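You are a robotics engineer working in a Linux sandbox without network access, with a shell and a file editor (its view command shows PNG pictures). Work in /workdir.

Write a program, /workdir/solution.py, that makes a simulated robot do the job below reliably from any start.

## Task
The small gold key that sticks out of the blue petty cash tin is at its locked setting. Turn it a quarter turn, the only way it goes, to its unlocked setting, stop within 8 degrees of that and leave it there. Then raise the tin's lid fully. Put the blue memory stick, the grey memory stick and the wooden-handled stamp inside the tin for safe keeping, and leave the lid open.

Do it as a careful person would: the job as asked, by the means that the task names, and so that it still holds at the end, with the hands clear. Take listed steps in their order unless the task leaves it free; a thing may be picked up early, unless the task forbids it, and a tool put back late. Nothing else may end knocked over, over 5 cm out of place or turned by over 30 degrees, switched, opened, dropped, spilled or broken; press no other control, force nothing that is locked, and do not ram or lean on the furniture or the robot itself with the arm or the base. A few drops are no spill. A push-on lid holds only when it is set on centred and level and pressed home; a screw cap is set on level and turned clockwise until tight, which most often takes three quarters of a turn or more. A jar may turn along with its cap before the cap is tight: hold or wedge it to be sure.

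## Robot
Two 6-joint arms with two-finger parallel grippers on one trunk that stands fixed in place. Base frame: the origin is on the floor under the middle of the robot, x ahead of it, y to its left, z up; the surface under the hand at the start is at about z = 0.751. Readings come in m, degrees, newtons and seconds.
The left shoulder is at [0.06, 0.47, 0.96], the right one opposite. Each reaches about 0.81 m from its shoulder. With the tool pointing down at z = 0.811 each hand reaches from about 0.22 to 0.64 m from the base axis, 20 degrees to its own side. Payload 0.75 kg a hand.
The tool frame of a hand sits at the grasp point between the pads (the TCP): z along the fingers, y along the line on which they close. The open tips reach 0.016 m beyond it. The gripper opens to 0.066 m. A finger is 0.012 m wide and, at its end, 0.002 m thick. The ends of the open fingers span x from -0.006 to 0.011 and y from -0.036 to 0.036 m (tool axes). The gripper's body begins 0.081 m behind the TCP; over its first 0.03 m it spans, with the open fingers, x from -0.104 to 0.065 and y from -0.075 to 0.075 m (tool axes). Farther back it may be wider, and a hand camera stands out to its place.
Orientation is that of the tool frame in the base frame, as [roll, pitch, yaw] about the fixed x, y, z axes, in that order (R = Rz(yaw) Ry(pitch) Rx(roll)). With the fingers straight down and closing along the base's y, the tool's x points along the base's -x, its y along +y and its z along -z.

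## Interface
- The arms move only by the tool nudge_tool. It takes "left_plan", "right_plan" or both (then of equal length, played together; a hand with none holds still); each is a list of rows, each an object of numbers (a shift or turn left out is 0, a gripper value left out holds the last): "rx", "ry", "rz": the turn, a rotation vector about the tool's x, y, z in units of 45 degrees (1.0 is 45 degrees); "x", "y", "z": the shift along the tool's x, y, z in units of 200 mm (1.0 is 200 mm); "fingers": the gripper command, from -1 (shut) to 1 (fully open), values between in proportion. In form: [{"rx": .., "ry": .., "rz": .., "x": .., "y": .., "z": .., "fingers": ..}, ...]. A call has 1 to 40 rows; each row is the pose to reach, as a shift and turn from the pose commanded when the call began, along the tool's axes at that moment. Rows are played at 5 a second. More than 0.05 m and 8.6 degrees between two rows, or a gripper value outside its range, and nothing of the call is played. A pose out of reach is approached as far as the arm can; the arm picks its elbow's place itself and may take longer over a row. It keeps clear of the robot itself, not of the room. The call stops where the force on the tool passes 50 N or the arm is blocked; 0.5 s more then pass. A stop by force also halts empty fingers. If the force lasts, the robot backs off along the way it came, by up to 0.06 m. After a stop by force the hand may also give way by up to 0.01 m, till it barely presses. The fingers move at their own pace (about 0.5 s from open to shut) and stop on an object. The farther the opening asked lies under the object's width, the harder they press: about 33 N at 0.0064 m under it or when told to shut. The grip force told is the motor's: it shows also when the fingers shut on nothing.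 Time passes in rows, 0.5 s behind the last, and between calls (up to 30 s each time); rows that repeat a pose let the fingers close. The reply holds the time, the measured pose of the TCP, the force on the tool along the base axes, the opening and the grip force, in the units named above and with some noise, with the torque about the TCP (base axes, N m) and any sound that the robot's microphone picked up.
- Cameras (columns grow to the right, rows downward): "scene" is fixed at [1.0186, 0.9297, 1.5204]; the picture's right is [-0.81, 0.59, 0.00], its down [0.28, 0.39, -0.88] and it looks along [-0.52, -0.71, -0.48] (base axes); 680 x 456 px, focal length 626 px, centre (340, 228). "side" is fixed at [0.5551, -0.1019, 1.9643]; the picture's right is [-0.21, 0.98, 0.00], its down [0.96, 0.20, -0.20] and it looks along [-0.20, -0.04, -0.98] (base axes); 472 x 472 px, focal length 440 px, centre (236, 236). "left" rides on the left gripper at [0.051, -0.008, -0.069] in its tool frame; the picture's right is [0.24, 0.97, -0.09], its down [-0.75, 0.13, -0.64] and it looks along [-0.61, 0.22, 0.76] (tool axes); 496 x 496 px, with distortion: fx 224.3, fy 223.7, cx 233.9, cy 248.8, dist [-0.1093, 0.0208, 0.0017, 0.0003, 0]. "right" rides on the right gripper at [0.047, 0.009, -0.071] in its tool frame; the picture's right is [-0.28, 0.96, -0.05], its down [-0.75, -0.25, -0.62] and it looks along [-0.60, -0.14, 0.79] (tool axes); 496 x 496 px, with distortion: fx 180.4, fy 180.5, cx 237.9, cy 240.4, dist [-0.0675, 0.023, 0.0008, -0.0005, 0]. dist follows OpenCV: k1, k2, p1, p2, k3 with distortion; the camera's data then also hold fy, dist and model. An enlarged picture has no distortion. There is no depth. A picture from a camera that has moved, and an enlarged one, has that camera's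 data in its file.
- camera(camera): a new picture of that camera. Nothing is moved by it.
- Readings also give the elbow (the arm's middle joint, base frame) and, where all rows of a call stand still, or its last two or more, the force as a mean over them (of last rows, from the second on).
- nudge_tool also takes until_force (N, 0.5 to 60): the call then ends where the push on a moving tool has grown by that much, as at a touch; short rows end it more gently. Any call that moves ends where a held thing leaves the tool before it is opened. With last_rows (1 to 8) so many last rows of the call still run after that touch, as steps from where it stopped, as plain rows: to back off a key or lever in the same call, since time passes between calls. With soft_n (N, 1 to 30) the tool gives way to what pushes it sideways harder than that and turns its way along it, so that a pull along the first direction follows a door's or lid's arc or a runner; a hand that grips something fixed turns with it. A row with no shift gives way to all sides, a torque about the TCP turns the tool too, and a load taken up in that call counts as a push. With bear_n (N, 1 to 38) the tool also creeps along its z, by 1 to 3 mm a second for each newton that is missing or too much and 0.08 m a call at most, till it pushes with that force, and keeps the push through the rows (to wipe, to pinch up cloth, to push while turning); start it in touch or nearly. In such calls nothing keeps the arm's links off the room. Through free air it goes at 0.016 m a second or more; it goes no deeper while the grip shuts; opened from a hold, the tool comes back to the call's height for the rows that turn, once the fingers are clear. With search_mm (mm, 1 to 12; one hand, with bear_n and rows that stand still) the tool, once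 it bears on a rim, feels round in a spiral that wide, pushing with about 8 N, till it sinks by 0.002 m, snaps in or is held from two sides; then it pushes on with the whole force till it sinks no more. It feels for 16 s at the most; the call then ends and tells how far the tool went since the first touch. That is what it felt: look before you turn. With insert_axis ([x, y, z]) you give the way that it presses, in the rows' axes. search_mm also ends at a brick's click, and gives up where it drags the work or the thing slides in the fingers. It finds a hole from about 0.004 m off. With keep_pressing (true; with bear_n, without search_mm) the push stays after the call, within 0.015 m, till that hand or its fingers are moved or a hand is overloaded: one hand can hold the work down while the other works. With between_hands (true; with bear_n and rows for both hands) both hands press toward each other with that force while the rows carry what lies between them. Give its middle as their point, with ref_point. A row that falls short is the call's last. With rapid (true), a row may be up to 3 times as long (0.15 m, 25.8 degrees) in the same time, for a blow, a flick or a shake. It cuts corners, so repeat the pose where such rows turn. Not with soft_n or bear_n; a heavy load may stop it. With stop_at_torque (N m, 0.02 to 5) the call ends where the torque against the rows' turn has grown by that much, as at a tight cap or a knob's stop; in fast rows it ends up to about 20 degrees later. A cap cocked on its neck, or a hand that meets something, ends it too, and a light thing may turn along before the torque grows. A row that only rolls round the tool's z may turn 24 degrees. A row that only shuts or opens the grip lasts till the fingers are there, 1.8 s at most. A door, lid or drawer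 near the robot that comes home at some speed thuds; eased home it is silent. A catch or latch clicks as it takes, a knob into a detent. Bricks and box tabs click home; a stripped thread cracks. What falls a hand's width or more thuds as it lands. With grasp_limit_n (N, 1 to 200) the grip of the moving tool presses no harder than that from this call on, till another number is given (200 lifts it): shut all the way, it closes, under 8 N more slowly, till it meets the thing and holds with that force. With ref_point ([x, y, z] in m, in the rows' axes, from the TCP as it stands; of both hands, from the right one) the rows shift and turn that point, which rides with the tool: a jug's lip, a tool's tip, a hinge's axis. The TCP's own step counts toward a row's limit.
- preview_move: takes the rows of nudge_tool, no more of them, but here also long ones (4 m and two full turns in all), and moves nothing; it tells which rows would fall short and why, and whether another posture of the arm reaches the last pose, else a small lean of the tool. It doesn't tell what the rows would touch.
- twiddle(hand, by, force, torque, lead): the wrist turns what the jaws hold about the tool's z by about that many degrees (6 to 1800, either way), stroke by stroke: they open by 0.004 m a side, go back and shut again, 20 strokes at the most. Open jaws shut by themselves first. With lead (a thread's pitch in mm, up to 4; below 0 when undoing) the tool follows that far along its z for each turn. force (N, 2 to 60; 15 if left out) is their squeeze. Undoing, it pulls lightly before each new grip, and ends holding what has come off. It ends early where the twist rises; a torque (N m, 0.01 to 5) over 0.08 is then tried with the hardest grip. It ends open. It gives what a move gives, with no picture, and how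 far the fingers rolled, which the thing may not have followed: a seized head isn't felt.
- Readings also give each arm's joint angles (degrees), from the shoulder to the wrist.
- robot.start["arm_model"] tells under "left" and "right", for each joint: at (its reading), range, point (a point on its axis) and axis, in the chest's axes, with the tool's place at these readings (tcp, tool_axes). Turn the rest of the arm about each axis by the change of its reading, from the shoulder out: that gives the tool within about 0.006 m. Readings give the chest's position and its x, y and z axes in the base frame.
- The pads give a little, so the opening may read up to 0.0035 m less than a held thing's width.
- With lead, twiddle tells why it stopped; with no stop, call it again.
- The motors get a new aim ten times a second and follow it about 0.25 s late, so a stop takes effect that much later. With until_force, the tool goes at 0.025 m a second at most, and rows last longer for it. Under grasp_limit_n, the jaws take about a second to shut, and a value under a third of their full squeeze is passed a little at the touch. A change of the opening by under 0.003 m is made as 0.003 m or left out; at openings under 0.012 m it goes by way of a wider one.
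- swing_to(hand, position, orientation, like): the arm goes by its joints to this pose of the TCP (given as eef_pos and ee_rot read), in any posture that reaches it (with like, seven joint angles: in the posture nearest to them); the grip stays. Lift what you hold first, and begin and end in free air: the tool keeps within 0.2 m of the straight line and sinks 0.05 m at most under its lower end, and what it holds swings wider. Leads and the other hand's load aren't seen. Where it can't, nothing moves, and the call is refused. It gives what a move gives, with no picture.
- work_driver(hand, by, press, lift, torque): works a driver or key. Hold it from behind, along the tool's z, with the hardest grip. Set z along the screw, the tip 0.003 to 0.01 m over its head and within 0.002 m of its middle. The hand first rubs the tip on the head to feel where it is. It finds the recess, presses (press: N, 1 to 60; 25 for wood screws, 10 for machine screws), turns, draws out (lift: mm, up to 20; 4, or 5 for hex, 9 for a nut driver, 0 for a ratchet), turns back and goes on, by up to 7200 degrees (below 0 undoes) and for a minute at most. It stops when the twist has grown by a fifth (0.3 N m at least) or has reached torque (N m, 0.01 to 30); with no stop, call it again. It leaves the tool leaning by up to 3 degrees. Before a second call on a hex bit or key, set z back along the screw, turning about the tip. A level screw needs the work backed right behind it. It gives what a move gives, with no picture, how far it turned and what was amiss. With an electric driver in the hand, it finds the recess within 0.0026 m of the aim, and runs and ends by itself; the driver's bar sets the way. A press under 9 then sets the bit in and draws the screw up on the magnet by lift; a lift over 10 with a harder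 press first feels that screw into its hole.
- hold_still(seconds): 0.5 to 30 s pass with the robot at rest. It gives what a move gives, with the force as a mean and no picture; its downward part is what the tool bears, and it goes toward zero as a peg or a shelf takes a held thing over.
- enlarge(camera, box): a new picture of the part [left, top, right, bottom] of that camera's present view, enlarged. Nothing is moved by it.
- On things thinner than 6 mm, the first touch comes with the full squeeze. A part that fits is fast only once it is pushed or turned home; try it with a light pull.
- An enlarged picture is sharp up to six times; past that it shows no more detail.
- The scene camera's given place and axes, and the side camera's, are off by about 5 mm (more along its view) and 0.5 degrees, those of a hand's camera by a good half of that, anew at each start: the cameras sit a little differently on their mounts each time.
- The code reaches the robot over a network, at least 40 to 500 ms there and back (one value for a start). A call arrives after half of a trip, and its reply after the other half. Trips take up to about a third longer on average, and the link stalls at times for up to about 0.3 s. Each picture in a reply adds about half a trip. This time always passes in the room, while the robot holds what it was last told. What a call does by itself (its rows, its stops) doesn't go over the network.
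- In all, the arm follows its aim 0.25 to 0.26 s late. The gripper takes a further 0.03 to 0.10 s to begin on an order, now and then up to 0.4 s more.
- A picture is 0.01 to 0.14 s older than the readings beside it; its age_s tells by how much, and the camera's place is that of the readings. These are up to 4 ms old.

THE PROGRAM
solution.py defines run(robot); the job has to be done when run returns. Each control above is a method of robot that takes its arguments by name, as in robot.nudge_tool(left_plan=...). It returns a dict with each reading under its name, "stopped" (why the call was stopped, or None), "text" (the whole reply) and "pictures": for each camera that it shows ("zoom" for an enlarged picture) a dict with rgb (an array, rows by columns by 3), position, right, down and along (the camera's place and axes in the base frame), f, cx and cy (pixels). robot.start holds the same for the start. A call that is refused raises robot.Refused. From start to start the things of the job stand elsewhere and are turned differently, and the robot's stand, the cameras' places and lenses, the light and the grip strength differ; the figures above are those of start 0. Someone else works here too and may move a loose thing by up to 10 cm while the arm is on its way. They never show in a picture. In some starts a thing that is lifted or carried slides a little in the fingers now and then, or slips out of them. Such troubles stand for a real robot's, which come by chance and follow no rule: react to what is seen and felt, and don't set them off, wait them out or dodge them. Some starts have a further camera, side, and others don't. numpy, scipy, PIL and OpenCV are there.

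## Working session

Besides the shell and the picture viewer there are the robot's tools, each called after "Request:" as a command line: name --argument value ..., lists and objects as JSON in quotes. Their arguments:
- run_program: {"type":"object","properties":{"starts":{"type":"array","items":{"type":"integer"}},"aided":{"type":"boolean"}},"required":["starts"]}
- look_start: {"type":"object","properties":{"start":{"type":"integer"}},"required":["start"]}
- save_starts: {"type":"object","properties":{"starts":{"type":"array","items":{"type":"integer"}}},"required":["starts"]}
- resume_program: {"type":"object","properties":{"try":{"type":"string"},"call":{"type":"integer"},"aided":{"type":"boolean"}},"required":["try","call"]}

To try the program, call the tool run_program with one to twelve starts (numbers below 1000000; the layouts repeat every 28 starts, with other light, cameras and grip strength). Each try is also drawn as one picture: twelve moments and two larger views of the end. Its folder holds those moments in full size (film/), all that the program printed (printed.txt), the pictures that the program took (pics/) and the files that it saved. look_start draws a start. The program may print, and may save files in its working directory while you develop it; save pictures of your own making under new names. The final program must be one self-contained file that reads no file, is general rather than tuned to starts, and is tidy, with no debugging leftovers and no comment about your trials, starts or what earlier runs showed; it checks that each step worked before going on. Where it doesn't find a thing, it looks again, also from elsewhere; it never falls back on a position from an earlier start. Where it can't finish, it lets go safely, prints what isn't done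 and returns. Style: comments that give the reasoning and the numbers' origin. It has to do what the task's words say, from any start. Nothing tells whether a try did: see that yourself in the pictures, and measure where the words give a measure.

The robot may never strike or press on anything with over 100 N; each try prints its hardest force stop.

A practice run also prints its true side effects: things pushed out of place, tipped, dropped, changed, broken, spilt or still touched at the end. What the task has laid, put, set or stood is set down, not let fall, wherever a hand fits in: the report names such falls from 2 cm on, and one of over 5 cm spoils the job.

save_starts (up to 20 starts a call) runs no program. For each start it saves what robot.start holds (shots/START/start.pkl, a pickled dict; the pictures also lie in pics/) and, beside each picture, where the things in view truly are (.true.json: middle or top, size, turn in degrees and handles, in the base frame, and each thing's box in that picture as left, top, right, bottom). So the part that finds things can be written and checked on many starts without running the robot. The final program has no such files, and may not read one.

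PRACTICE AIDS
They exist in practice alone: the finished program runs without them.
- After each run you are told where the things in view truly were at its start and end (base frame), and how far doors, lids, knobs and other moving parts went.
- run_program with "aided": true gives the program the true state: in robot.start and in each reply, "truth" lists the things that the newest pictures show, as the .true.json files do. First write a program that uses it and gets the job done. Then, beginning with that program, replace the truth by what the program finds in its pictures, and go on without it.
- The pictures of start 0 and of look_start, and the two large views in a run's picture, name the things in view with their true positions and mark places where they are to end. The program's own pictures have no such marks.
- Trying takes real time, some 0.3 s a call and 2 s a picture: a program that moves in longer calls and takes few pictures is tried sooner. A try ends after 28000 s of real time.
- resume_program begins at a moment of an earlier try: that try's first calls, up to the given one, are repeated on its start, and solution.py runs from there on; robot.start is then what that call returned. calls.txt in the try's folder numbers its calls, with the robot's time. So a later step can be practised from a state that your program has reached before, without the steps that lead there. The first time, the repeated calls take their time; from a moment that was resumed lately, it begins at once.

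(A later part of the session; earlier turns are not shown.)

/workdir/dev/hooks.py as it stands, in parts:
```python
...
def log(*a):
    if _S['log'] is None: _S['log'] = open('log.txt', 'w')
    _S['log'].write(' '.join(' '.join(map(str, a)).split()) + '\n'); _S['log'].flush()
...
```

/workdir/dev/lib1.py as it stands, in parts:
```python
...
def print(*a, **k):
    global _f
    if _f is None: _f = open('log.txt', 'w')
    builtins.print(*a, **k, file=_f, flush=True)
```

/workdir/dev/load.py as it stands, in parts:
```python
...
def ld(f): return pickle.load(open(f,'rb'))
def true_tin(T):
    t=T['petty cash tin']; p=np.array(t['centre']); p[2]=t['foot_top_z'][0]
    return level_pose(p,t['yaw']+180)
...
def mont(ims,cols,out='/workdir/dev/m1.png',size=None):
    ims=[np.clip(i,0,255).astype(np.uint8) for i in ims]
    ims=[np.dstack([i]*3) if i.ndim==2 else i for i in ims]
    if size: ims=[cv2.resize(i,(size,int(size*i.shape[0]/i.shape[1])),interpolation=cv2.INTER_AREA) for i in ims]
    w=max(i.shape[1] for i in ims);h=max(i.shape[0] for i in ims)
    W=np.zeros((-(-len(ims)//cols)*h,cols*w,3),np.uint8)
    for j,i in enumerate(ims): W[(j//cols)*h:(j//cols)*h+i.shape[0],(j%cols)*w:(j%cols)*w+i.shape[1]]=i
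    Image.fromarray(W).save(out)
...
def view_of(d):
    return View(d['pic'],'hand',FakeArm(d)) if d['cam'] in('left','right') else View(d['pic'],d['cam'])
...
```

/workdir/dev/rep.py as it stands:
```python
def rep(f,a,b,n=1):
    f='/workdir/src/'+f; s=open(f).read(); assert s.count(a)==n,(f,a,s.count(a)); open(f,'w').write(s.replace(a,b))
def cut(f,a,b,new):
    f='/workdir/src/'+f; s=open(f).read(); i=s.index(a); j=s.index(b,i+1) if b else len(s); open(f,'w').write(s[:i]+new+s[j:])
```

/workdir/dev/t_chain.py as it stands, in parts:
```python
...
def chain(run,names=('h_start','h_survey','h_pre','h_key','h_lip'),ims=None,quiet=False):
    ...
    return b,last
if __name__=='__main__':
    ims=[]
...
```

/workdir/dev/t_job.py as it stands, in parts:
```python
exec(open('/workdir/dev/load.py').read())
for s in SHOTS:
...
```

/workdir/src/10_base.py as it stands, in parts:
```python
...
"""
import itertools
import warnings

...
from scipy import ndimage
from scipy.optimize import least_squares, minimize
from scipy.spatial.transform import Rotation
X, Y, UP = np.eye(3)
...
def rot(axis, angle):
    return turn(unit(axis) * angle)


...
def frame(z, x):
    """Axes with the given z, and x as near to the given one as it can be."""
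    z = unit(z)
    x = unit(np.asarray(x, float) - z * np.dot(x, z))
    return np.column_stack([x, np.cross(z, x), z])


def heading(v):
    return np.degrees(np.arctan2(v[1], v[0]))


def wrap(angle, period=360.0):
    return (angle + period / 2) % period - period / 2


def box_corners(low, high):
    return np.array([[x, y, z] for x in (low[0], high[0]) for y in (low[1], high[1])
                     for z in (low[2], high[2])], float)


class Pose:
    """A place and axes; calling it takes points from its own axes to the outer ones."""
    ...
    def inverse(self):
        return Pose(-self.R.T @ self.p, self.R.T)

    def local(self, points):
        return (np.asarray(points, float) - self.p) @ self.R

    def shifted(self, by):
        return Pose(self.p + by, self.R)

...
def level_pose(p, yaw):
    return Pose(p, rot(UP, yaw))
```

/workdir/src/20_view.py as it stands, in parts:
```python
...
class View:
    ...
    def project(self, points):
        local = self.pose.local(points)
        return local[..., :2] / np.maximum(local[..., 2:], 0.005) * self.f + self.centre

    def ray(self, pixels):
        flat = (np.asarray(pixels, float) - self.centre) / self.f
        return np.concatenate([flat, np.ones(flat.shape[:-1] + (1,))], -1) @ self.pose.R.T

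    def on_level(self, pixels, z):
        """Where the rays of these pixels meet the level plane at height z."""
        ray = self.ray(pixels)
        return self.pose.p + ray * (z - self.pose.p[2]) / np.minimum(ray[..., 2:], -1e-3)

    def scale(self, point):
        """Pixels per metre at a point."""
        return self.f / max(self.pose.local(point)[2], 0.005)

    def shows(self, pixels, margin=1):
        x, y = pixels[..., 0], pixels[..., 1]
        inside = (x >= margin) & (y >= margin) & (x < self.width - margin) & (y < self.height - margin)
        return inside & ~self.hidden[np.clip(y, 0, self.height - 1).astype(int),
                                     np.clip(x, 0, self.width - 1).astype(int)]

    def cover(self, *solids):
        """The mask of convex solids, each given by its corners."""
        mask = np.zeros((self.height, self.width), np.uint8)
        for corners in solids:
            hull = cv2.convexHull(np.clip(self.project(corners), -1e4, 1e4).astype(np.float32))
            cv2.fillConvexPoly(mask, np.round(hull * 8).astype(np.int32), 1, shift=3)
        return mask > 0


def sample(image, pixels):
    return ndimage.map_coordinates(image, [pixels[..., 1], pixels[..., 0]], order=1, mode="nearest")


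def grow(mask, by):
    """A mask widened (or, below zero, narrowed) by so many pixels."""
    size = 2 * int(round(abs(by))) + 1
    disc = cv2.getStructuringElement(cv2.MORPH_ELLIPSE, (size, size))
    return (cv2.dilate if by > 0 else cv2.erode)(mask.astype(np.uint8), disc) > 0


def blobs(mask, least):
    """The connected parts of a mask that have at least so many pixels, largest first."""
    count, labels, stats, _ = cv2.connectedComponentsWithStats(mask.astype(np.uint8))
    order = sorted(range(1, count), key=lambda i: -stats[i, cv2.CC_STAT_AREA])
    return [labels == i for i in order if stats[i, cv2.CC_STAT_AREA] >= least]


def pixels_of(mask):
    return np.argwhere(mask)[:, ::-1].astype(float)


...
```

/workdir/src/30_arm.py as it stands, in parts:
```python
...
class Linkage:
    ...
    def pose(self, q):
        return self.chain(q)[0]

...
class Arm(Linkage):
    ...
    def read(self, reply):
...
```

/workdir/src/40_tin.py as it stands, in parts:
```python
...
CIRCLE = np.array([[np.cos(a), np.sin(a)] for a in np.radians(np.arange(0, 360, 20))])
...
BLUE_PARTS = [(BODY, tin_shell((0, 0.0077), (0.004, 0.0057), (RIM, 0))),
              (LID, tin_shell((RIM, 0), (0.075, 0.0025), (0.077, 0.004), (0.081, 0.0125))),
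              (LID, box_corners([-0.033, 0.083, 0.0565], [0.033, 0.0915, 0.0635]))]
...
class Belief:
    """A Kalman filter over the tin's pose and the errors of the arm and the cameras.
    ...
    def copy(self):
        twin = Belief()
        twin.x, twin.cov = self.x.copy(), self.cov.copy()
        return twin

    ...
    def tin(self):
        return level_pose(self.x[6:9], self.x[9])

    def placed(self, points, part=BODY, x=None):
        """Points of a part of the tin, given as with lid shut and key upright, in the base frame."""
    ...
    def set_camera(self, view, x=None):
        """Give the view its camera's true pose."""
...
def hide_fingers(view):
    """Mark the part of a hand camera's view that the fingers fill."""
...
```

View /workdir/dev/m1.png

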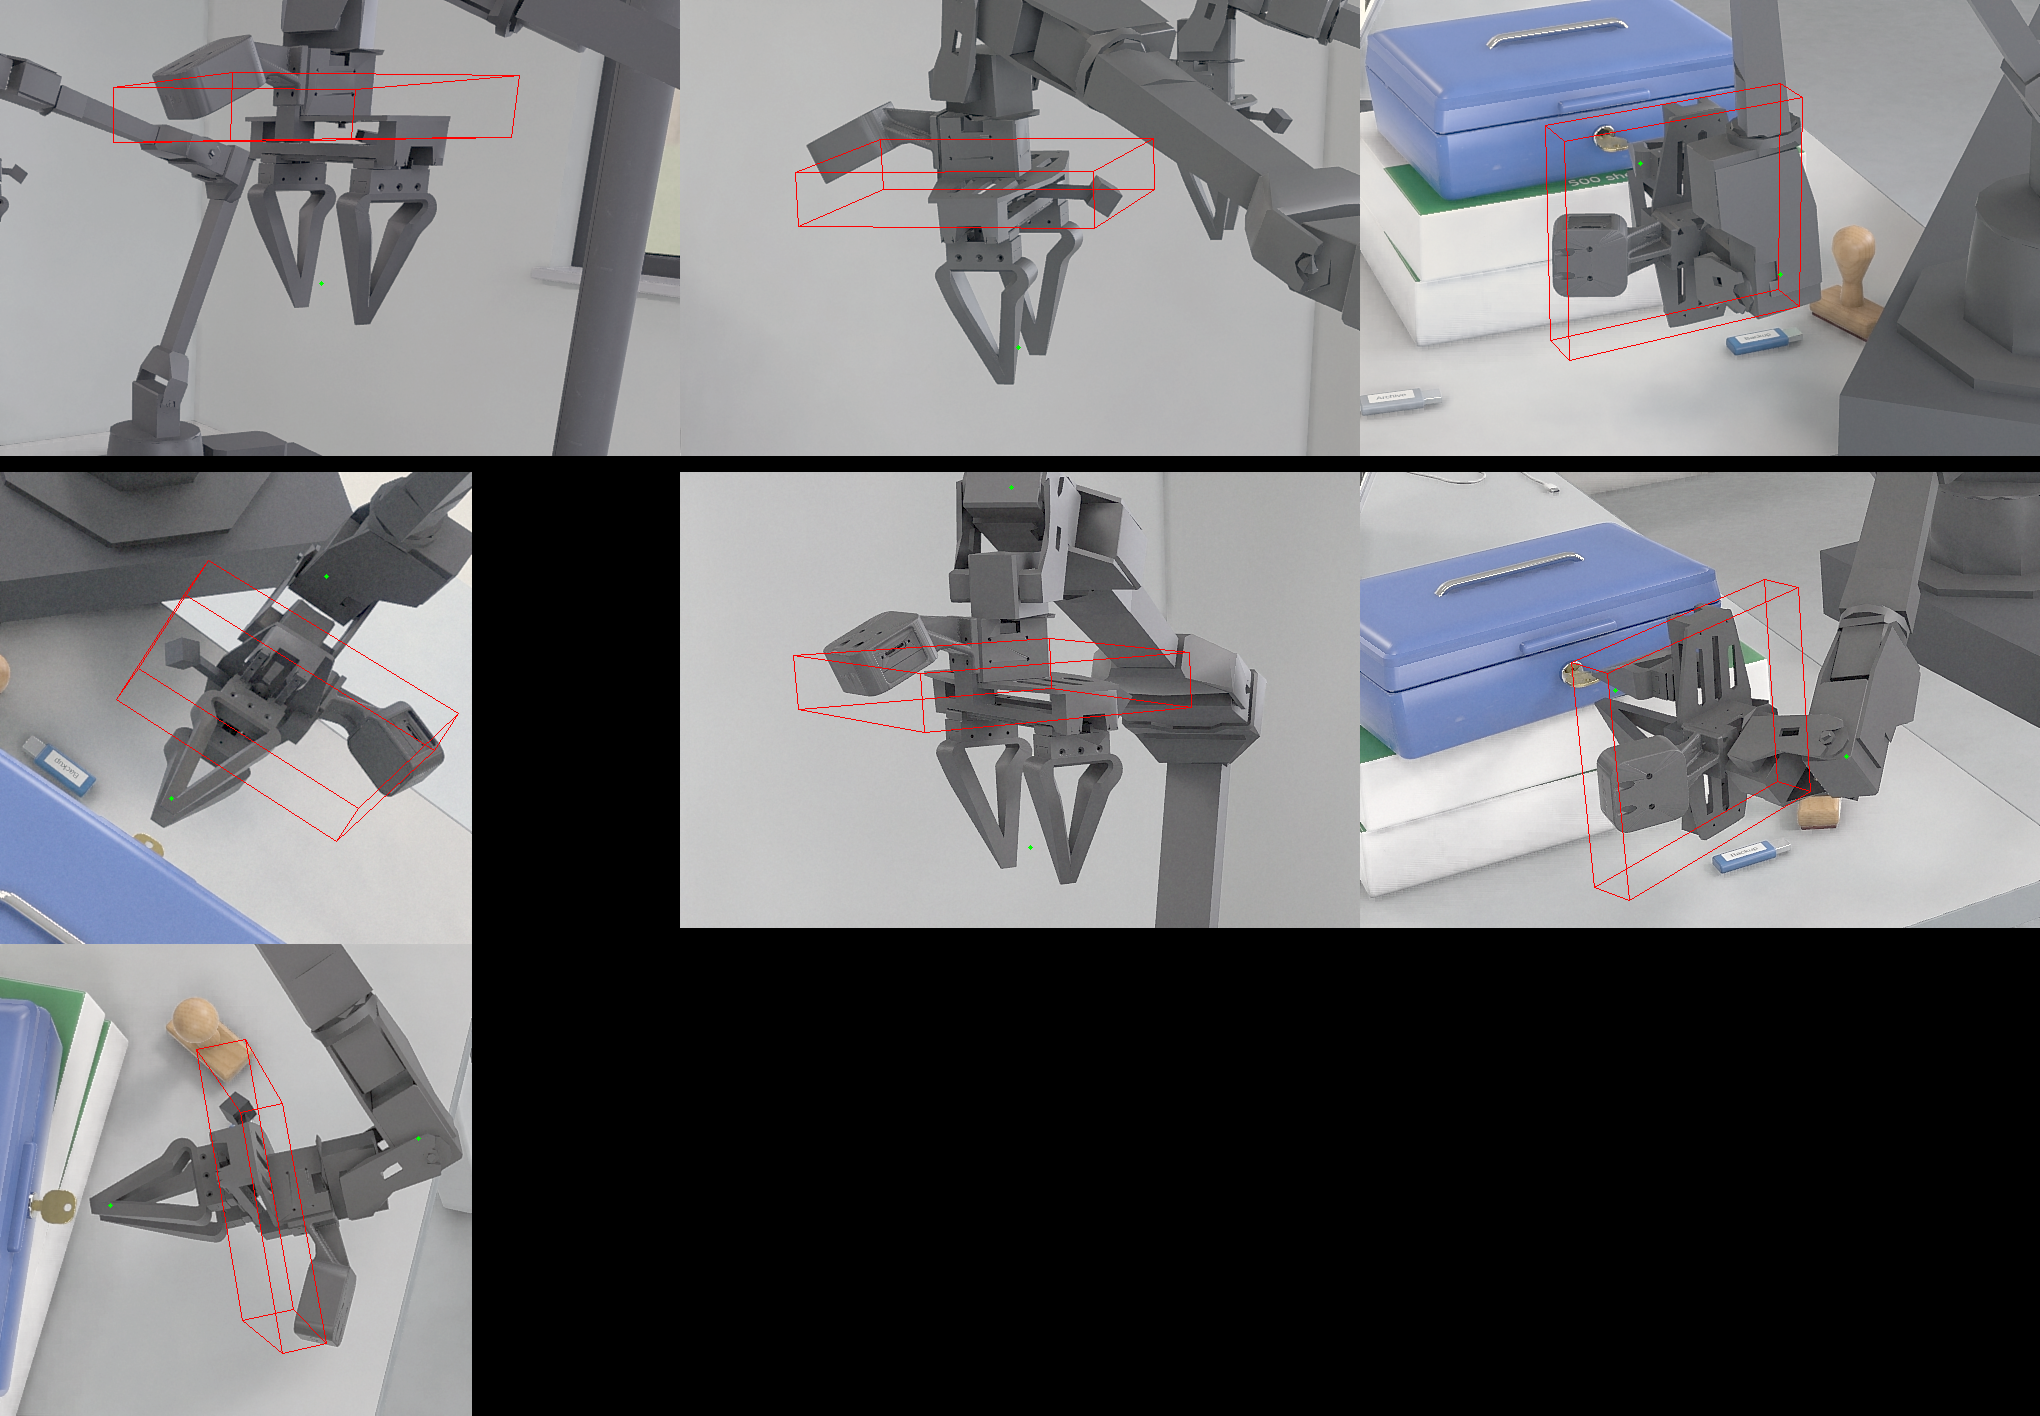

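```bash
cd /workdir
cat > dev/cache009.py <<'E'
exec(open('/workdir/dev/t_chain.py').read().split("if __name__")[0])
pickle.dump({run:chain(run,quiet=True)[0].x for run in sorted(glob.glob('/workdir/runs/009_*'))},open('/workdir/dev/b009.pkl','wb'))
E
python3 dev/cache009.py; python3 - <<'E'
exec(open('dev/load.py').read())
B=ld('dev/b009.pkl'); ims=[]; st=[]
for s in (32,33,48,55):
    run=f'/workdir/runs/009_start{s}'; b=Belief(); b.x=B[run]
    for n,nm in (('h_grey','archive memory stick'),('h_blue','backup memory stick')):
        d=ld(f'{run}/{n}.pkl'); v=b.set_camera(view_of(d)); t=d['truth'][nm]; tt=true_tin(d['truth'])
        P=b.tin*tt.inverse()*level_pose(np.array(t['centre'])+[0,0,.004],t['yaw']-90)
        g=np.stack(np.meshgrid(np.arange(-.045,.045,.0002),np.arange(-.025,.025,.0002),[0]),-1)[:,:,0]
        px=v.project(P(g)).astype(np.float32); im=cv2.remap(v.rgb,px[...,0],px[...,1],cv2.INTER_CUBIC)
        im[::50,::2]=[255,0,0]; im[::2,25::50]=[255,0,0]; ims.append(im); print(s,n,P.local(v.pose.p).round(3))
    d=ld(f'{run}/h_stamp.pkl'); st.append(np.array(d['pic']['rgb'])[100:350,20:470])
mont(ims+st,4)
E
```

```text
32 h_grey [-0.082  0.051  0.137]
32 h_blue [-0.033  0.041  0.165]
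33 h_grey [-0.124  0.012  0.11 ]
33 h_blue [-0.066  0.035  0.145]
48 h_grey [-0.118  0.045  0.118]
48 h_blue [-0.059  0.054  0.156]
55 h_grey [-0.132  0.025  0.114]
55 h_blue [-0.068  0.058  0.153]
```

View /workdir/dev/m1.png

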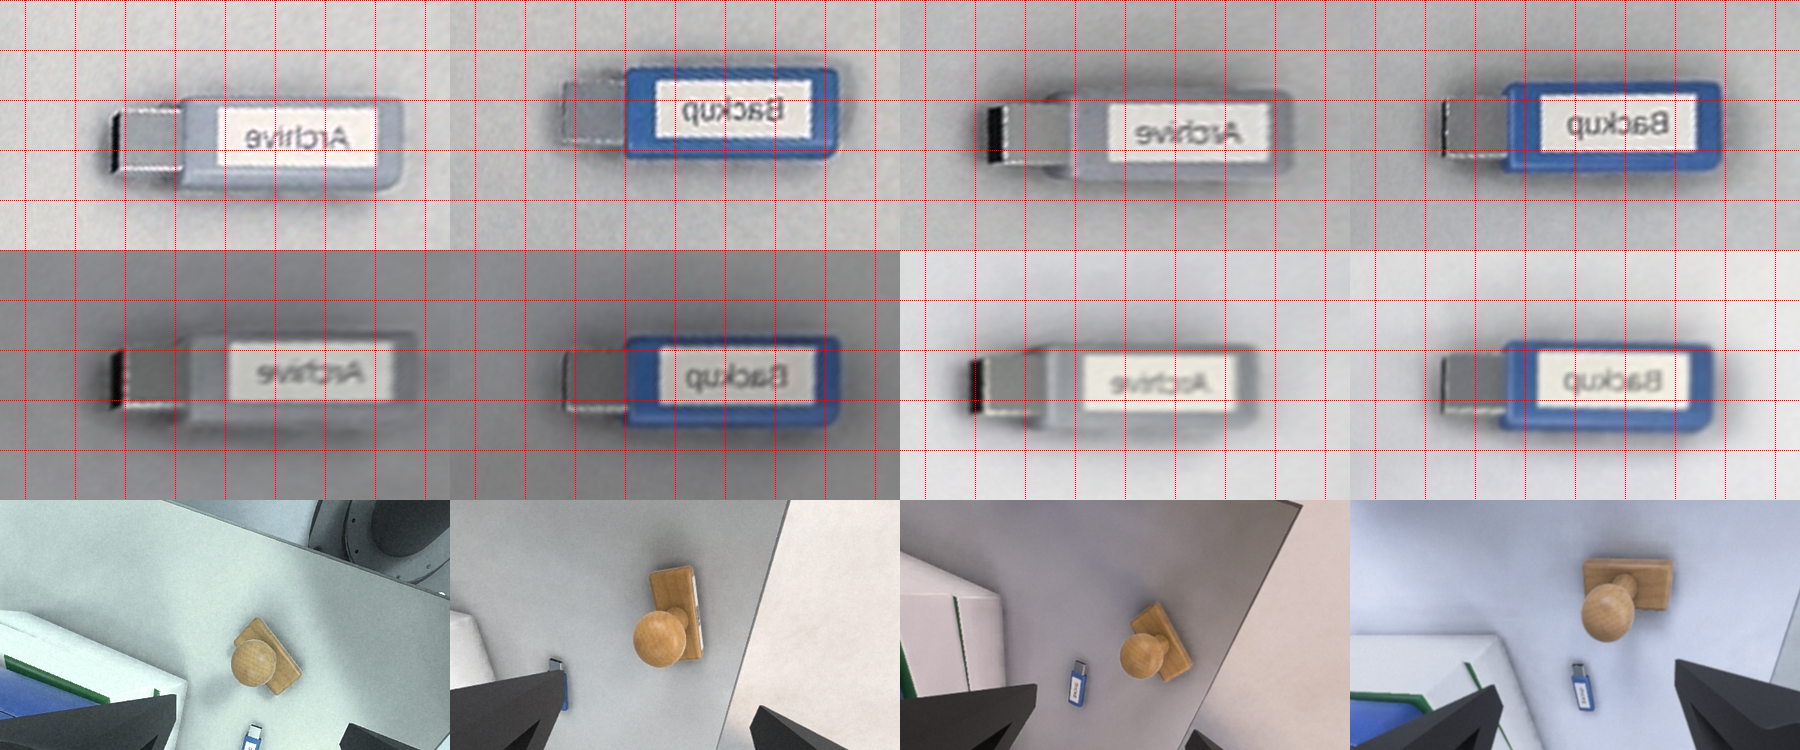

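```bash
cd /workdir && cat > dev/fitstamp.py <<'E'
exec(open('dev/load.py').read())
B=ld('dev/b009.pkl'); D=[]
for run in B:
    b=Belief(); b.x=B[run]
    for n in ('s_front','t_front','h_stamp','h_blue'):
        try: d=ld(f'{run}/{n}.pkl')
        except Exception: continue
        v=b.set_camera(view_of(d)); t=d['truth']['paid stamp']; tt=true_tin(d['truth'])
        if v.kind=='hand': hide_fingers(v)
        P=b.tin*tt.inverse()*level_pose(np.array(t['centre'])-[0,0,.039],t['yaw']-90)
        c=P([0,0,.039]); eye=Pose(v.pose.p,frame(c-v.pose.p,np.cross(c-v.pose.p,UP))); f=np.linalg.norm(c-v.pose.p)*1500
        g=np.stack(np.meshgrid(np.arange(180)-90.,np.arange(180)-90.,[f]),-1)[:,:,0]/f
        px=v.project(eye(g))
        if v.shows(px)[40:140,40:140].mean()<0.99: continue
        D.append((P,eye,f,sample(v.warm,px),cv2.remap(v.rgb,*np.moveaxis(px.astype(np.float32),2,0),cv2.INTER_LINEAR)))
def solids(a):
    z0,z1,rn,zn,r,zb,hl,hw=a
    ring=lambda r,z:np.c_[CIRCLE*r,np.full(len(CIRCLE),z)]
    ball=np.vstack([ring(r*np.cos(t),zb+r*np.sin(t)) for t in np.radians(np.arange(-40,91,16))])
    return [box_corners([-hl,-hw,z0],[hl,hw,z1]),np.vstack([ring(rn,z1),ring(rn,zn)]),np.vstack([ring(rn,zn),ball])]
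def render(d,S,o):
    P,eye,f=d[:3]; m=np.zeros((180,180),np.uint8)
    for s in S:
        l=eye.local(P(s)); p=l[:,:2]/l[:,2:]*f+90+o
        cv2.fillConvexPoly(m,np.round(cv2.convexHull(p.astype(np.float32))*8).astype(np.int32),1,shift=3)
    return m>0
a=np.array([4,18,8,32,16,62,31,16])/1000
for it in range(2):
    S=solids(a); O=[];Q=[]
    for d in D:
        m=render(d,S,0); w=(d[3]>0.25)
        r=cv2.matchTemplate(np.pad(w,20).astype(np.float32),m.astype(np.float32),cv2.TM_CCORR); o=np.array(cv2.minMaxLoc(r)[3])-20; O.append(o); m=render(d,S,o); Q.append((m&w).sum()/(m|w).sum())
    print(np.round(Q,2))
    use=[i for i in range(len(D)) if Q[i]>0.6]
    r=minimize(lambda x:sum((render(D[i],solids(x/1000),O[i])^(D[i][3]>0.25)).sum() for i in use),a*1000,method='Nelder-Mead',options=dict(initial_simplex=np.vstack([a*1000,a*1000+np.eye(8)*1.5]),maxfev=400)); a=r.x/1000; print(r.x)
ims=[]
for d,o in zip(D,O):
    im=d[4].copy(); m=render(d,solids(a),o); im[m&~grow(m,-1)]=[255,0,255]; ims.append(im)
print([round(float(np.median(d[3][render(d,solids(a),o)])),2) for d,o in zip(D,O)])
mont(ims[:24],8)
E
python3 dev/fitstamp.py
```

```text
[0.54 0.49 0.53 0.57 0.53 0.56 0.54 0.51 0.55 0.64 0.52 0.56 0.39 0.51 0.51 0.61 0.48 0.59 0.5  0.57 0.38 0.55 0.54 0.37 0.54 0.59 0.5  0.57 0.5  0.56]
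[ 5.4978 17.8676  6.8811 37.3334 14.556  61.915  13.2016 27.8965]
[0.88 0.97 0.93 0.81 0.94 0.93 0.89 0.95 0.93 0.89 0.87 0.87 0.9  0.8  0.96 0.95 0.94 0.93 0.94 0.92 0.87 0.92 0.72 0.91 0.93 0.93 0.94 0.83 0.96 0.95]
[ 5.6993 16.8785  6.5314 38.1223 14.8122 62.0788 13.2263 29.3043]
[0.36, 0.35, 0.37, 0.45, 0.44, 0.46, 0.38, 0.36, 0.39, 0.4, 0.37, 0.43, 0.42, 0.39, 0.38, 0.4, 0.39, 0.42, 0.42, 0.46, 0.43, 0.44, 0.38, 0.38, 0.4, 0.4, 0.43, 0.39, 0.4, 0.41]
```

View /workdir/dev/m1.png

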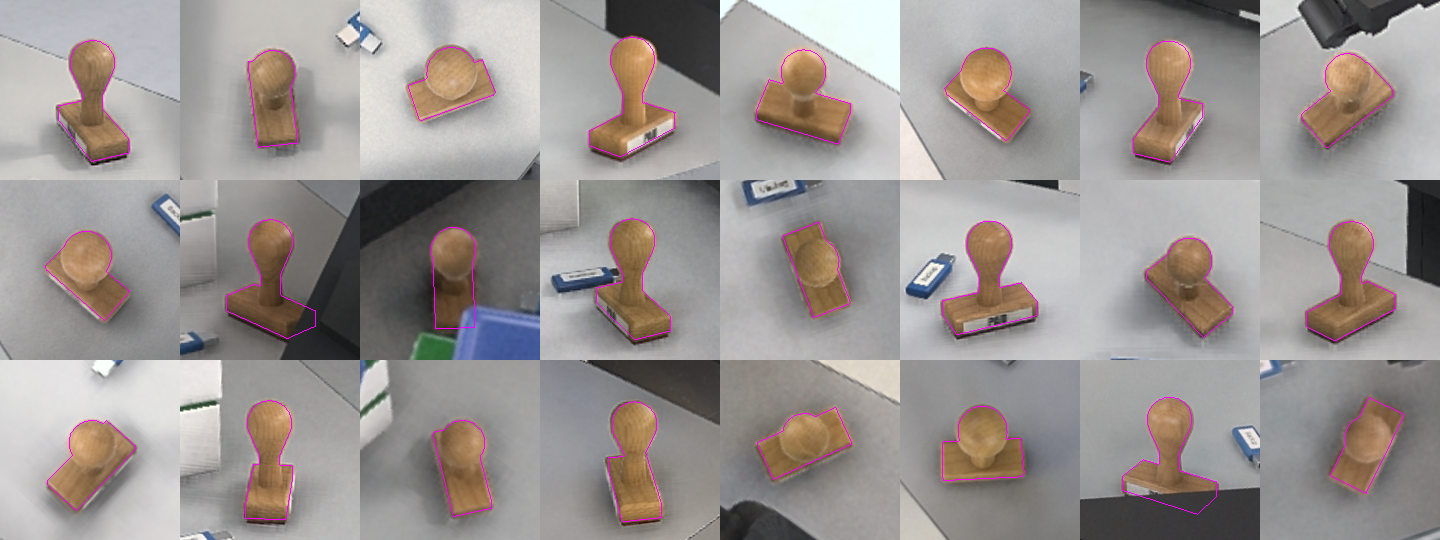

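```bash
cd /workdir && python3 - <<'E'
exec(open('dev/rep.py').read())
rep('10_base.py',"import itertools\n","import copy\nimport itertools\n")
rep('10_base.py',"least_squares, minimize","minimize")
cut('20_view.py',"    def cover(self","def sample(",'''    def paint(self, *solids):
        """Convex solids, each given by its corners, painted over each other with 1, 2, 3 and so on."""
        canvas = np.zeros((self.height, self.width), np.uint8)
        for number, corners in enumerate(solids, 1):
            hull = cv2.convexHull(np.clip(self.project(corners), -1e4, 1e4).astype(np.float32))
            cv2.fillConvexPoly(canvas, np.round(hull * 8).astype(np.int32), number, shift=3)
        return canvas

    def cover(self, *solids):
        return self.paint(*solids) > 0

    def closeup(self, point, radius):
        """What the camera would show if it were turned toward a point, at one pixel a millimetre."""
        near, way = copy.copy(self), point - self.pose.p
        near.pose, near.f = Pose(self.pose.p, frame(way, self.pose.R[:, 0])), 1000 * np.linalg.norm(way)
        near.height = near.width = int(2000 * radius)
        near.centre = np.full(2, near.width / 2)
        pixels = self.project(self.pose.p + near.ray(np.indices((near.width, near.height)).T))
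        near.grey, near.blue, near.warm = (sample(image, pixels) for image in (self.grey, self.blue, self.warm))
        near.hidden = ~self.shows(pixels)
        return near


''')
E
cat > src/50_things.py <<'E'
# ---------------------------------------------------------------- the reams under the tin

REAMS = np.array([0.15, 0.106, 0.104])  # half their length, half their width, and the height of both


def find_reams(view, belief):
    """The pose of the top of the reams that lays most of their edges on edges in a view from the front."""
    light = cv2.GaussianBlur(np.log(view.grey + 20), (0, 0), 1)
    edge = cv2.GaussianBlur(np.minimum(np.hypot(*np.gradient(light)), 0.04), (0, 0), 1)
    unseen = view.hidden | view.cover(*[belief.placed(corners, part) for part, corners in BLUE_PARTS])
    edge[grow(unseen, 3)] = 0.012  # what is hidden speaks neither for a pose nor against it
    lines = [([-1, 1, z], [1, 1, z], 30) for z in (0, -0.5, -1)]
    lines += [([x, 1, 0], end, 10) for x in (-1, 1) for end in ([x, 1, -1], [x, 0, 0])]
    points = np.vstack([np.linspace(*line) for line in lines]) * REAMS
    shifts = np.array(list(itertools.product(np.arange(-0.04, 0.041, 0.002), np.arange(-0.06, 0.041, 0.002), [0])))
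    best, most = None, 0
    for yaw in range(-12, 13):
        pixels = view.project(belief.tin(points @ rot(UP, yaw).T + shifts[:, None]))
        scores = sample(edge, pixels).mean(1)
        if scores.max() > most:
            best, most = level_pose(shifts[scores.argmax()], yaw), scores.max()
    return belief.tin * best


# ---------------------------------------------------------------- the loose things

def ring(radius, z):
    return np.c_[CIRCLE[::2] * radius, np.full(len(CIRCLE) // 2, z)]


class Thing:
    """A thing to be put away. Its PARTS are convex solids in its own axes."""

    def __init__(self, name):
        self.name = name
        self.corners = np.vstack(self.PARTS)
        self.low, self.high = self.corners.min(0), self.corners.max(0)
        self.pose = None

    @property
    def middle(self):
        return self.pose((self.low + self.high) / 2)

    @property
    def level(self):
        """The height of what it rests on."""
        return self.pose(self.corners)[:, 2].min()

    @staticmethod
    def polish(score, pose):
        """Shift and turn a pose on its level to where it scores best; gives score and pose."""
        def moved(x):
            return Pose(pose.p + [x[0] / 1000, x[1] / 1000, 0], rot(UP, 2 * x[2]) @ pose.R)
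        best = minimize(lambda x: -score(moved(x)), np.zeros(3), method="Nelder-Mead",
                        options={"initial_simplex": 3 * np.eye(4, 3, -1), "xatol": 0.3, "fatol": 1})
        return -best.fun, moved(best.x)


class Stick(Thing):
    """A memory stick: plug, case and label. Its origin is under the label, its x toward the plug."""

    PARTS = [box_corners([0.021, -0.006, 0.002], [0.033, 0.006, 0.006]),
             box_corners([-0.021, -0.0085, 0.001], [0.021, 0.0085, 0.008]),
             box_corners([-0.0155, -0.0055, 0.008], [0.0155, 0.0055, 0.008])]
    AROUND = [box_corners([-0.021 - by, -0.009 - by, 0], [0.033 + by, 0.009 + by, top])
              for by, top in ((0.011, 0.008), (0.004, 0))]  # the ground about it, and its shadow
    LETTERS = box_corners([-0.011, -0.003, 0.008], [0.011, 0.003, 0.008])

    def __init__(self, name, is_blue):
        super().__init__(name)
        self.is_blue = is_blue

    def guesses(self, view, centre, radius):
        """Poses at which a top view of the level shows a bar of its size, with or without a label."""
        steps = np.arange(-radius, radius, 0.002)
        places = centre + np.stack(np.meshgrid(steps, steps, [0]), -1)[:, :, 0]
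        pixels = view.project(places + UP * self.high[2])
        top = sample(cv2.GaussianBlur(np.log(view.grey + 20), (0, 0), 0.0007 * view.scale(centre)), pixels)
        near = np.stack(np.meshgrid(*[np.arange(-16, 17) * 0.002] * 2), -1)
        scores = []
        for yaw in range(0, 180, 12):
            offsets = np.abs(near @ rot(UP, yaw)[:2, :2])
            window, case, label = (np.all(offsets < half, -1).astype(np.float32)
                                   for half in ([0.029, 0.017], [0.022, 0.011], [0.016, 0.006]))
            window /= window.sum()
            spread = np.sqrt(cv2.filter2D(top * top, -1, window) - cv2.filter2D(top, -1, window) ** 2 + 0.03 ** 2)
            fits = []
            for pattern in (2 * label - case, case):
                pattern = pattern - np.sum(pattern * window)
                fits.append(cv2.filter2D(top, -1, pattern * window / np.sqrt(np.sum(pattern ** 2 * window))))
            scores.append(np.maximum(fits[0], 0.8 * np.abs(fits[1])) / spread)
        best = np.max(scores, 0) * grow(view.shows(pixels), -4)
        peaks = np.argwhere((best == ndimage.maximum_filter(best, 15)) & (best > 0.3))
        peaks = sorted(map(tuple, peaks), key=lambda at: -best[at])[:12]
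        return [level_pose(places[at], 12 * np.argmax([score[at] for score in scores])) for at in peaks]

    def find(self, view, centre, radius):
        """The score and pose of the best sighting on the level of a centre, within a radius of it."""
        sightings = [(0, None)]
        for guess in self.guesses(view, centre, radius):
            near = view.closeup(guess.p, 0.055)
            channels = np.array([np.log(near.grey + 20).ravel(), 1.5 * near.blue.ravel()])

            def explain(pose):
                """The share of the variance that one colour for each part explains, and those colours."""
                parts = (near.paint(*map(pose, self.AROUND + self.PARTS + [self.LETTERS])) * ~near.hidden).ravel()
                count, *sums = (np.bincount(parts, weights, 7)[1:6] for weights in
                                (None, *channels, np.sum(channels ** 2, 0)))
                squares, sums, count = sums[-1], np.array(sums[:-1]), count + 1e-6
                flat = np.sum(sums.sum(1) ** 2) / count.sum()
                return (np.sum(sums ** 2 / count) - flat) / (squares.sum() - flat + count.sum() * 0.03 ** 2), sums / count

            score, pose = max((self.polish(lambda pose: explain(pose)[0], guess * level_pose(0 * UP, yaw))
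                               for yaw in (0, 180)), key=lambda fit: fit[0])
            light, blue = explain(pose)[1]
            sightings.append((score, pose, light, blue))
        return sightings[1:]


class Stamp(Thing):
    """The stamp's wooden parts: block, neck and knob. Its origin is in the middle of its rubber face."""

    KNOB, KNOB_RADIUS = np.array([0, 0, 0.062]), 0.0155
    PARTS = [box_corners([-0.03, -0.014, 0.004], [0.03, 0.014, 0.017]),
             np.vstack([ring(0.007, 0.017), ring(0.007, 0.037)]),
             np.vstack([ring(0.007, 0.037)] + [ring(0.0155 * np.cos(a), 0.062 + 0.0155 * np.sin(a))
                                               for a in np.radians([-30, 0, 25, 50, 75])])]
    RESTS = [np.eye(3), rot(X, 90), rot(Y, 108)]  # upright, on its side, and on one end and the knob

    def find(self, view, centre, radius):
        """The score and pose of the best sighting on the level of a centre, within a radius of it."""
        sightings = []
        for blob in blobs(grow(view.warm > 0.24, -1) & ~view.hidden, 20)[:12]:
            place = view.on_level(pixels_of(blob).mean(0), centre[2] + 0.025)
            area = blob.sum() / view.scale(place) ** 2
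            if np.abs(place - centre)[:2].max() > radius or not 0.0005 < area < 0.008:
                continue
            near = view.closeup(place, 0.07)
            wood = np.clip((near.warm - 0.14) / 0.14, 0, 1) * ~near.hidden

            def overlap(pose):
                mask = near.cover(*map(pose, self.PARTS)) & ~near.hidden
                return wood[mask].sum() / (mask.sum() + wood[grow(mask, 8) & ~mask].sum() + 100)

            for rest in self.RESTS:
                poses = []
                for yaw in range(0, 360, 20):
                    pose = Pose(place, rot(UP, yaw) @ rest)
                    pose.p[2] += centre[2] - pose(np.vstack([self.corners, 0 * UP]))[:, 2].min()
                    pose.p[:2] -= pose.R[:2] @ self.KNOB / 2
                    drawn = pixels_of(near.cover(*map(pose, self.PARTS))).mean(0)
                    poses.append(pose.shifted(place - near.on_level(drawn, place[2])))
                sightings.append(self.polish(overlap, max(poses, key=overlap)))
        return sightings


E
cat > dev/t_things.py <<'E'
exec(open('/workdir/dev/load.py').read())
from multiprocessing import Pool
B=ld('dev/b009.pkl')
def one(a):
    run,n=a; b=Belief(); b.x=B[run]
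    try: d=ld(f'{run}/{n}.pkl')
    except Exception: return ''
    v=b.set_camera(view_of(d)); tt=true_tin(d['truth']); M=b.tin*tt.inverse()
    if v.kind=='hand': hide_fingers(v)
    T={k[0]:M(d['truth'][k]['centre']) for k in('backup memory stick','archive memory stick','paid stamp')}
    c=b.tin([0,0.15,-0.104]); r=0.35
    if n in('h_grey','h_blue','h_stamp'): c=np.r_[T[dict(h_grey='a',h_blue='b',h_stamp='p')[n]][:2],c[2]]; r=0.13
    t0=time.time(); S=sorted(Stick('s',0).find(v,c,r),key=lambda s:-s[0]); t1=time.time()
    o=f'{run[-2:]} {n:8} {t1-t0:.1f}s'; nf=0
    for s,p,l,bl in S:
        k=min(T,key=lambda k:np.linalg.norm(T[k]-p([.006,0,.004]))); e=np.linalg.norm(T[k]-p([.006,0,.004]))
        if e>0.02:
            nf+=1
            if nf>1: continue
        o+=f" | {k if e<.02 else 'X'} {s:.2f} e{e*1000:.0f} y{wrap(heading(p.R[:,0])-b.x[9]-180):.0f} L{l[4]-l[3]:.2f} b{bl[3]:.2f}"
    S=sorted(Stamp('s').find(v,c,r),key=lambda s:-s[0]); o+=f' || {time.time()-t1:.1f}s'
    for s,p in S[:2]: o+=f" {s:.2f} e{np.linalg.norm(T['p']-p([0,0,.039]))*1000:.0f} {'up' if p.R[2,2]>.9 else 'ly'}"
    return o
if __name__=='__main__':
    for o in Pool(4).map(one,[(r,n) for n in sys.argv[1:] for r in B]):
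        if o: print(o)
E
nproc; python3 dev/t_things.py h_survey h_grey h_blue h_stamp s_front
```

```text
2
32 h_survey 1.1s | b 0.79 e10 y1 L0.49 b0.21 | a 0.66 e12 y-7 L0.31 b0.02 | X 0.42 e109 y173 L-0.06 b-0.01 || 0.1s 0.88 e10 up 0.82 e23 ly
33 h_survey 1.2s | b 0.75 e3 y-2 L0.49 b0.28 | a 0.62 e7 y-0 L0.33 b0.03 | X 0.41 e82 y7 L-0.08 b-0.00 | a 0.33 e14 y-51 L-0.09 b0.01 || 0.2s 0.85 e3 up 0.60 e19 ly
35 h_survey 1.6s | b 0.74 e6 y3 L0.50 b0.21 | a 0.58 e7 y4 L0.32 b0.02 | X 0.53 e35 y32 L-0.01 b-0.97 || 0.1s 0.91 e5 up 0.63 e19 ly
40 h_survey 1.0s | b 0.61 e8 y-5 L0.46 b0.22 | a 0.60 e12 y-9 L0.26 b0.04 | X 0.56 e161 y121 L0.01 b0.03 || 0.1s 0.90 e8 up 0.64 e24 ly
41 h_survey 1.6s | a 0.74 e8 y2 L0.32 b0.01 | b 0.73 e5 y-2 L0.49 b0.20 | X 0.43 e40 y-13 L-0.03 b-0.86 || 0.1s 0.90 e3 up 0.61 e22 ly
43 h_survey 0.7s | b 0.78 e0 y-1 L0.49 b0.28 | a 0.67 e5 y-8 L0.31 b0.04 | X 0.51 e275 y1 L-0.02 b0.48 || 0.1s 0.88 e2 up 0.57 e19 ly
45 h_survey 1.1s | b 0.76 e5 y-0 L0.43 b0.26 | a 0.61 e6 y1 L0.28 b0.02 | X 0.58 e35 y-9 L-0.05 b-1.08 || 0.1s 0.90 e4 up 0.64 e22 ly
46 h_survey 1.5s | b 0.69 e2 y-1 L0.47 b0.22 | a 0.61 e2 y2 L0.34 b0.03 | X 0.47 e183 y64 L-0.08 b-0.39 || 0.2s 0.88 e3 up 0.85 e19 ly
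48 h_survey 1.5s | b 0.75 e6 y7 L0.51 b0.23 | a 0.58 e9 y7 L0.32 b0.03 | X 0.46 e365 y127 L0.02 b-0.07 || 0.1s 0.89 e4 up 0.74 e29 ly
51 h_survey 1.7s | b 0.74 e7 y3 L0.49 b0.24 | a 0.55 e10 y1 L0.34 b0.02 | X 0.41 e293 y0 L0.01 b0.43 | a 0.28 e13 y-78 L-0.06 b0.01 || 0.2s 0.81 e7 up 0.66 e27 ly
54 h_survey 1.6s | b 0.79 e4 y9 L0.42 b0.22 | a 0.74 e5 y6 L0.24 b0.03 | X 0.56 e35 y-94 L-0.07 b-1.16 || 0.2s 0.89 e3 up 0.73 e18 ly
55 h_survey 1.0s | b 0.76 e1 y-0 L0.37 b0.21 | a 0.64 e4 y3 L0.25 b0.02 | X 0.49 e46 y-11 L-0.07 b-0.95 | a 0.37 e20 y-32 L-0.14 b0.01 || 0.1s 0.87 e3 up 0.61 e20 ly
32 h_grey   0.8s | X 0.50 e21 y173 L0.31 b0.07 | a 0.30 e17 y19 L-0.23 b0.01 || 0.0s
33 h_grey   1.0s | a 0.43 e5 y-2 L0.33 b0.04 | X 0.39 e78 y180 L-0.12 b-0.01 || 0.0s
35 h_grey   1.0s | a 0.44 e3 y3 L0.35 b0.03 | X 0.40 e101 y-2 L-0.13 b-0.00 || 0.0s
41 h_grey   1.0s | a 0.60 e6 y2 L0.36 b0.02 | X 0.40 e119 y-180 L0.12 b-0.03 | a 0.36 e19 y9 L-0.34 b-0.00 || 0.0s
43 h_grey   1.0s | X 0.49 e100 y170 L0.11 b0.01 | a 0.49 e3 y-7 L0.33 b0.03 | a 0.32 e12 y-169 L-0.37 b0.00 || 0.0s
45 h_grey   0.4s | a 0.44 e3 y2 L0.36 b0.04 | X 0.31 e149 y139 L-0.01 b0.00 || 0.0s
48 h_grey   1.0s | X 0.51 e24 y-174 L0.35 b0.03 | a 0.29 e17 y-42 L-0.19 b0.02 || 0.0s
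51 h_grey   1.5s | X 0.50 e21 y176 L0.32 b0.03 | a 0.26 e20 y-50 L-0.22 b-0.00 || 0.0s
54 h_grey   1.0s | a 0.56 e3 y4 L0.29 b0.03 | X 0.48 e119 y-162 L-0.01 b0.00 | a 0.41 e2 y-178 L0.22 b0.01 || 0.0s
55 h_grey   0.9s | a 0.60 e1 y2 L0.30 b0.02 | X 0.43 e162 y137 L-0.01 b0.01 || 0.0s
32 h_blue   1.1s | b 0.83 e7 y2 L0.55 b0.33 | X 0.47 e164 y-7 L0.17 b-0.04 || 0.3s 0.87 e6 up 0.83 e23 ly
33 h_blue   1.3s | b 0.78 e3 y-2 L0.55 b0.38 | X 0.50 e134 y4 L0.07 b-0.02 | b 0.20 e16 y-72 L-0.17 b0.05 || 0.0s
35 h_blue   0.9s | b 0.71 e3 y2 L0.54 b0.28 | X 0.59 e36 y-162 L-0.04 b-0.97 || 0.2s 0.86 e4 up 0.72 e23 ly
48 h_blue   1.0s | b 0.77 e6 y6 L0.55 b0.32 | X 0.50 e35 y58 L-0.01 b-1.10 | b 0.21 e15 y104 L-0.10 b0.07 || 0.2s 0.91 e5 up 0.69 e22 ly
51 h_blue   1.4s | b 0.75 e5 y2 L0.56 b0.29 | X 0.60 e146 y-89 L-0.01 b0.01 | b 0.17 e15 y105 L-0.11 b0.05 || 0.1s 0.90 e3 up 0.75 e21 ly
55 h_blue   1.0s | b 0.76 e2 y-2 L0.44 b0.27 | X 0.39 e90 y-180 L0.05 b-0.06 || 0.0s
32 h_stamp  0.4s | b 0.71 e20 y-179 L0.48 b0.25 | X 0.47 e36 y-125 L0.08 b-0.85 || 0.1s 0.92 e7 up 0.59 e22 ly
33 h_stamp  0.4s | X 0.50 e35 y-157 L0.03 b-1.33 || 0.1s 0.92 e3 up 0.64 e22 ly
35 h_stamp  0.4s | b 0.72 e3 y3 L0.53 b0.27 | X 0.44 e35 y-164 L0.01 b-0.97 || 0.1s 0.92 e2 up 0.61 e22 ly
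48 h_stamp  0.8s | b 0.74 e10 y6 L0.52 b0.28 | X 0.49 e132 y-78 L-0.01 b-0.12 | b 0.21 e12 y-73 L-0.09 b0.08 || 0.1s 0.92 e7 up 0.62 e36 ly
51 h_stamp  0.9s | b 0.73 e5 y1 L0.53 b0.26 | X 0.51 e36 y45 L0.07 b-0.99 | b 0.23 e15 y32 L-0.15 b0.06 || 0.1s 0.90 e5 up 0.58 e27 ly
55 h_stamp  0.8s | b 0.76 e3 y0 L0.37 b0.22 | X 0.53 e35 y-102 L0.06 b-1.08 | b 0.52 e4 y-179 L0.13 b0.12 || 0.1s 0.92 e2 up 0.64 e20 ly
32 s_front  1.3s | X 0.64 e114 y37 L0.05 b-0.87 || 0.3s 0.83 e3 up 0.76 e461 ly
33 s_front  1.0s | X 0.60 e208 y64 L-0.02 b0.00 | a 0.52 e20 y-1 L-0.25 b-0.00 || 0.2s 0.80 e2 up 0.70 e17 ly
35 s_front  0.8s | X 0.61 e85 y37 L0.03 b-0.98 || 0.2s 0.85 e3 up 0.76 e489 ly
40 s_front  1.0s | X 0.53 e392 y88 L-0.15 b-0.44 | a 0.48 e16 y-8 L-0.17 b-0.01 || 0.1s 0.84 e4 up 0.71 e17 ly
41 s_front  1.3s | a 0.66 e4 y6 L0.30 b0.02 | X 0.60 e76 y69 L0.03 b-1.18 || 0.1s 0.85 e3 up 0.74 e18 ly
43 s_front  1.3s | X 0.65 e60 y24 L0.04 b-1.06 || 0.2s 0.75 e2 up 0.71 e338 ly
45 s_front  1.1s | X 0.66 e107 y-143 L0.02 b-0.97 || 0.3s 0.91 e4 up 0.74 e499 ly
46 s_front  0.9s | X 0.65 e133 y65 L0.04 b-1.10 | b 0.45 e19 y-5 L-0.43 b0.07 | a 0.43 e17 y4 L-0.20 b0.01 || 0.1s 0.91 e6 up 0.80 e18 ly
48 s_front  1.2s | b 0.66 e2 y10 L0.56 b0.32 | X 0.61 e94 y50 L0.01 b-1.25 || 0.2s 0.91 e5 up 0.81 e18 ly
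51 s_front  0.7s | a 0.70 e2 y-2 L0.30 b0.02 | X 0.61 e77 y166 L0.06 b-1.00 | b 0.58 e3 y1 L0.44 b0.20 || 0.1s 0.69 e49 ly 0.67 e1 up
54 s_front  1.1s | b 0.71 e1 y12 L0.44 b0.29 | a 0.55 e13 y-175 L0.24 b0.05 | X 0.41 e87 y2 L-0.00 b0.02 || 0.1s 0.89 e4 up 0.75 e17 ly
55 s_front  0.6s | a 0.62 e5 y-6 L0.28 b0.03 | X 0.54 e297 y-130 L-0.06 b0.03 || 0.1s 0.81 e4 up 0.68 e17 ly
```

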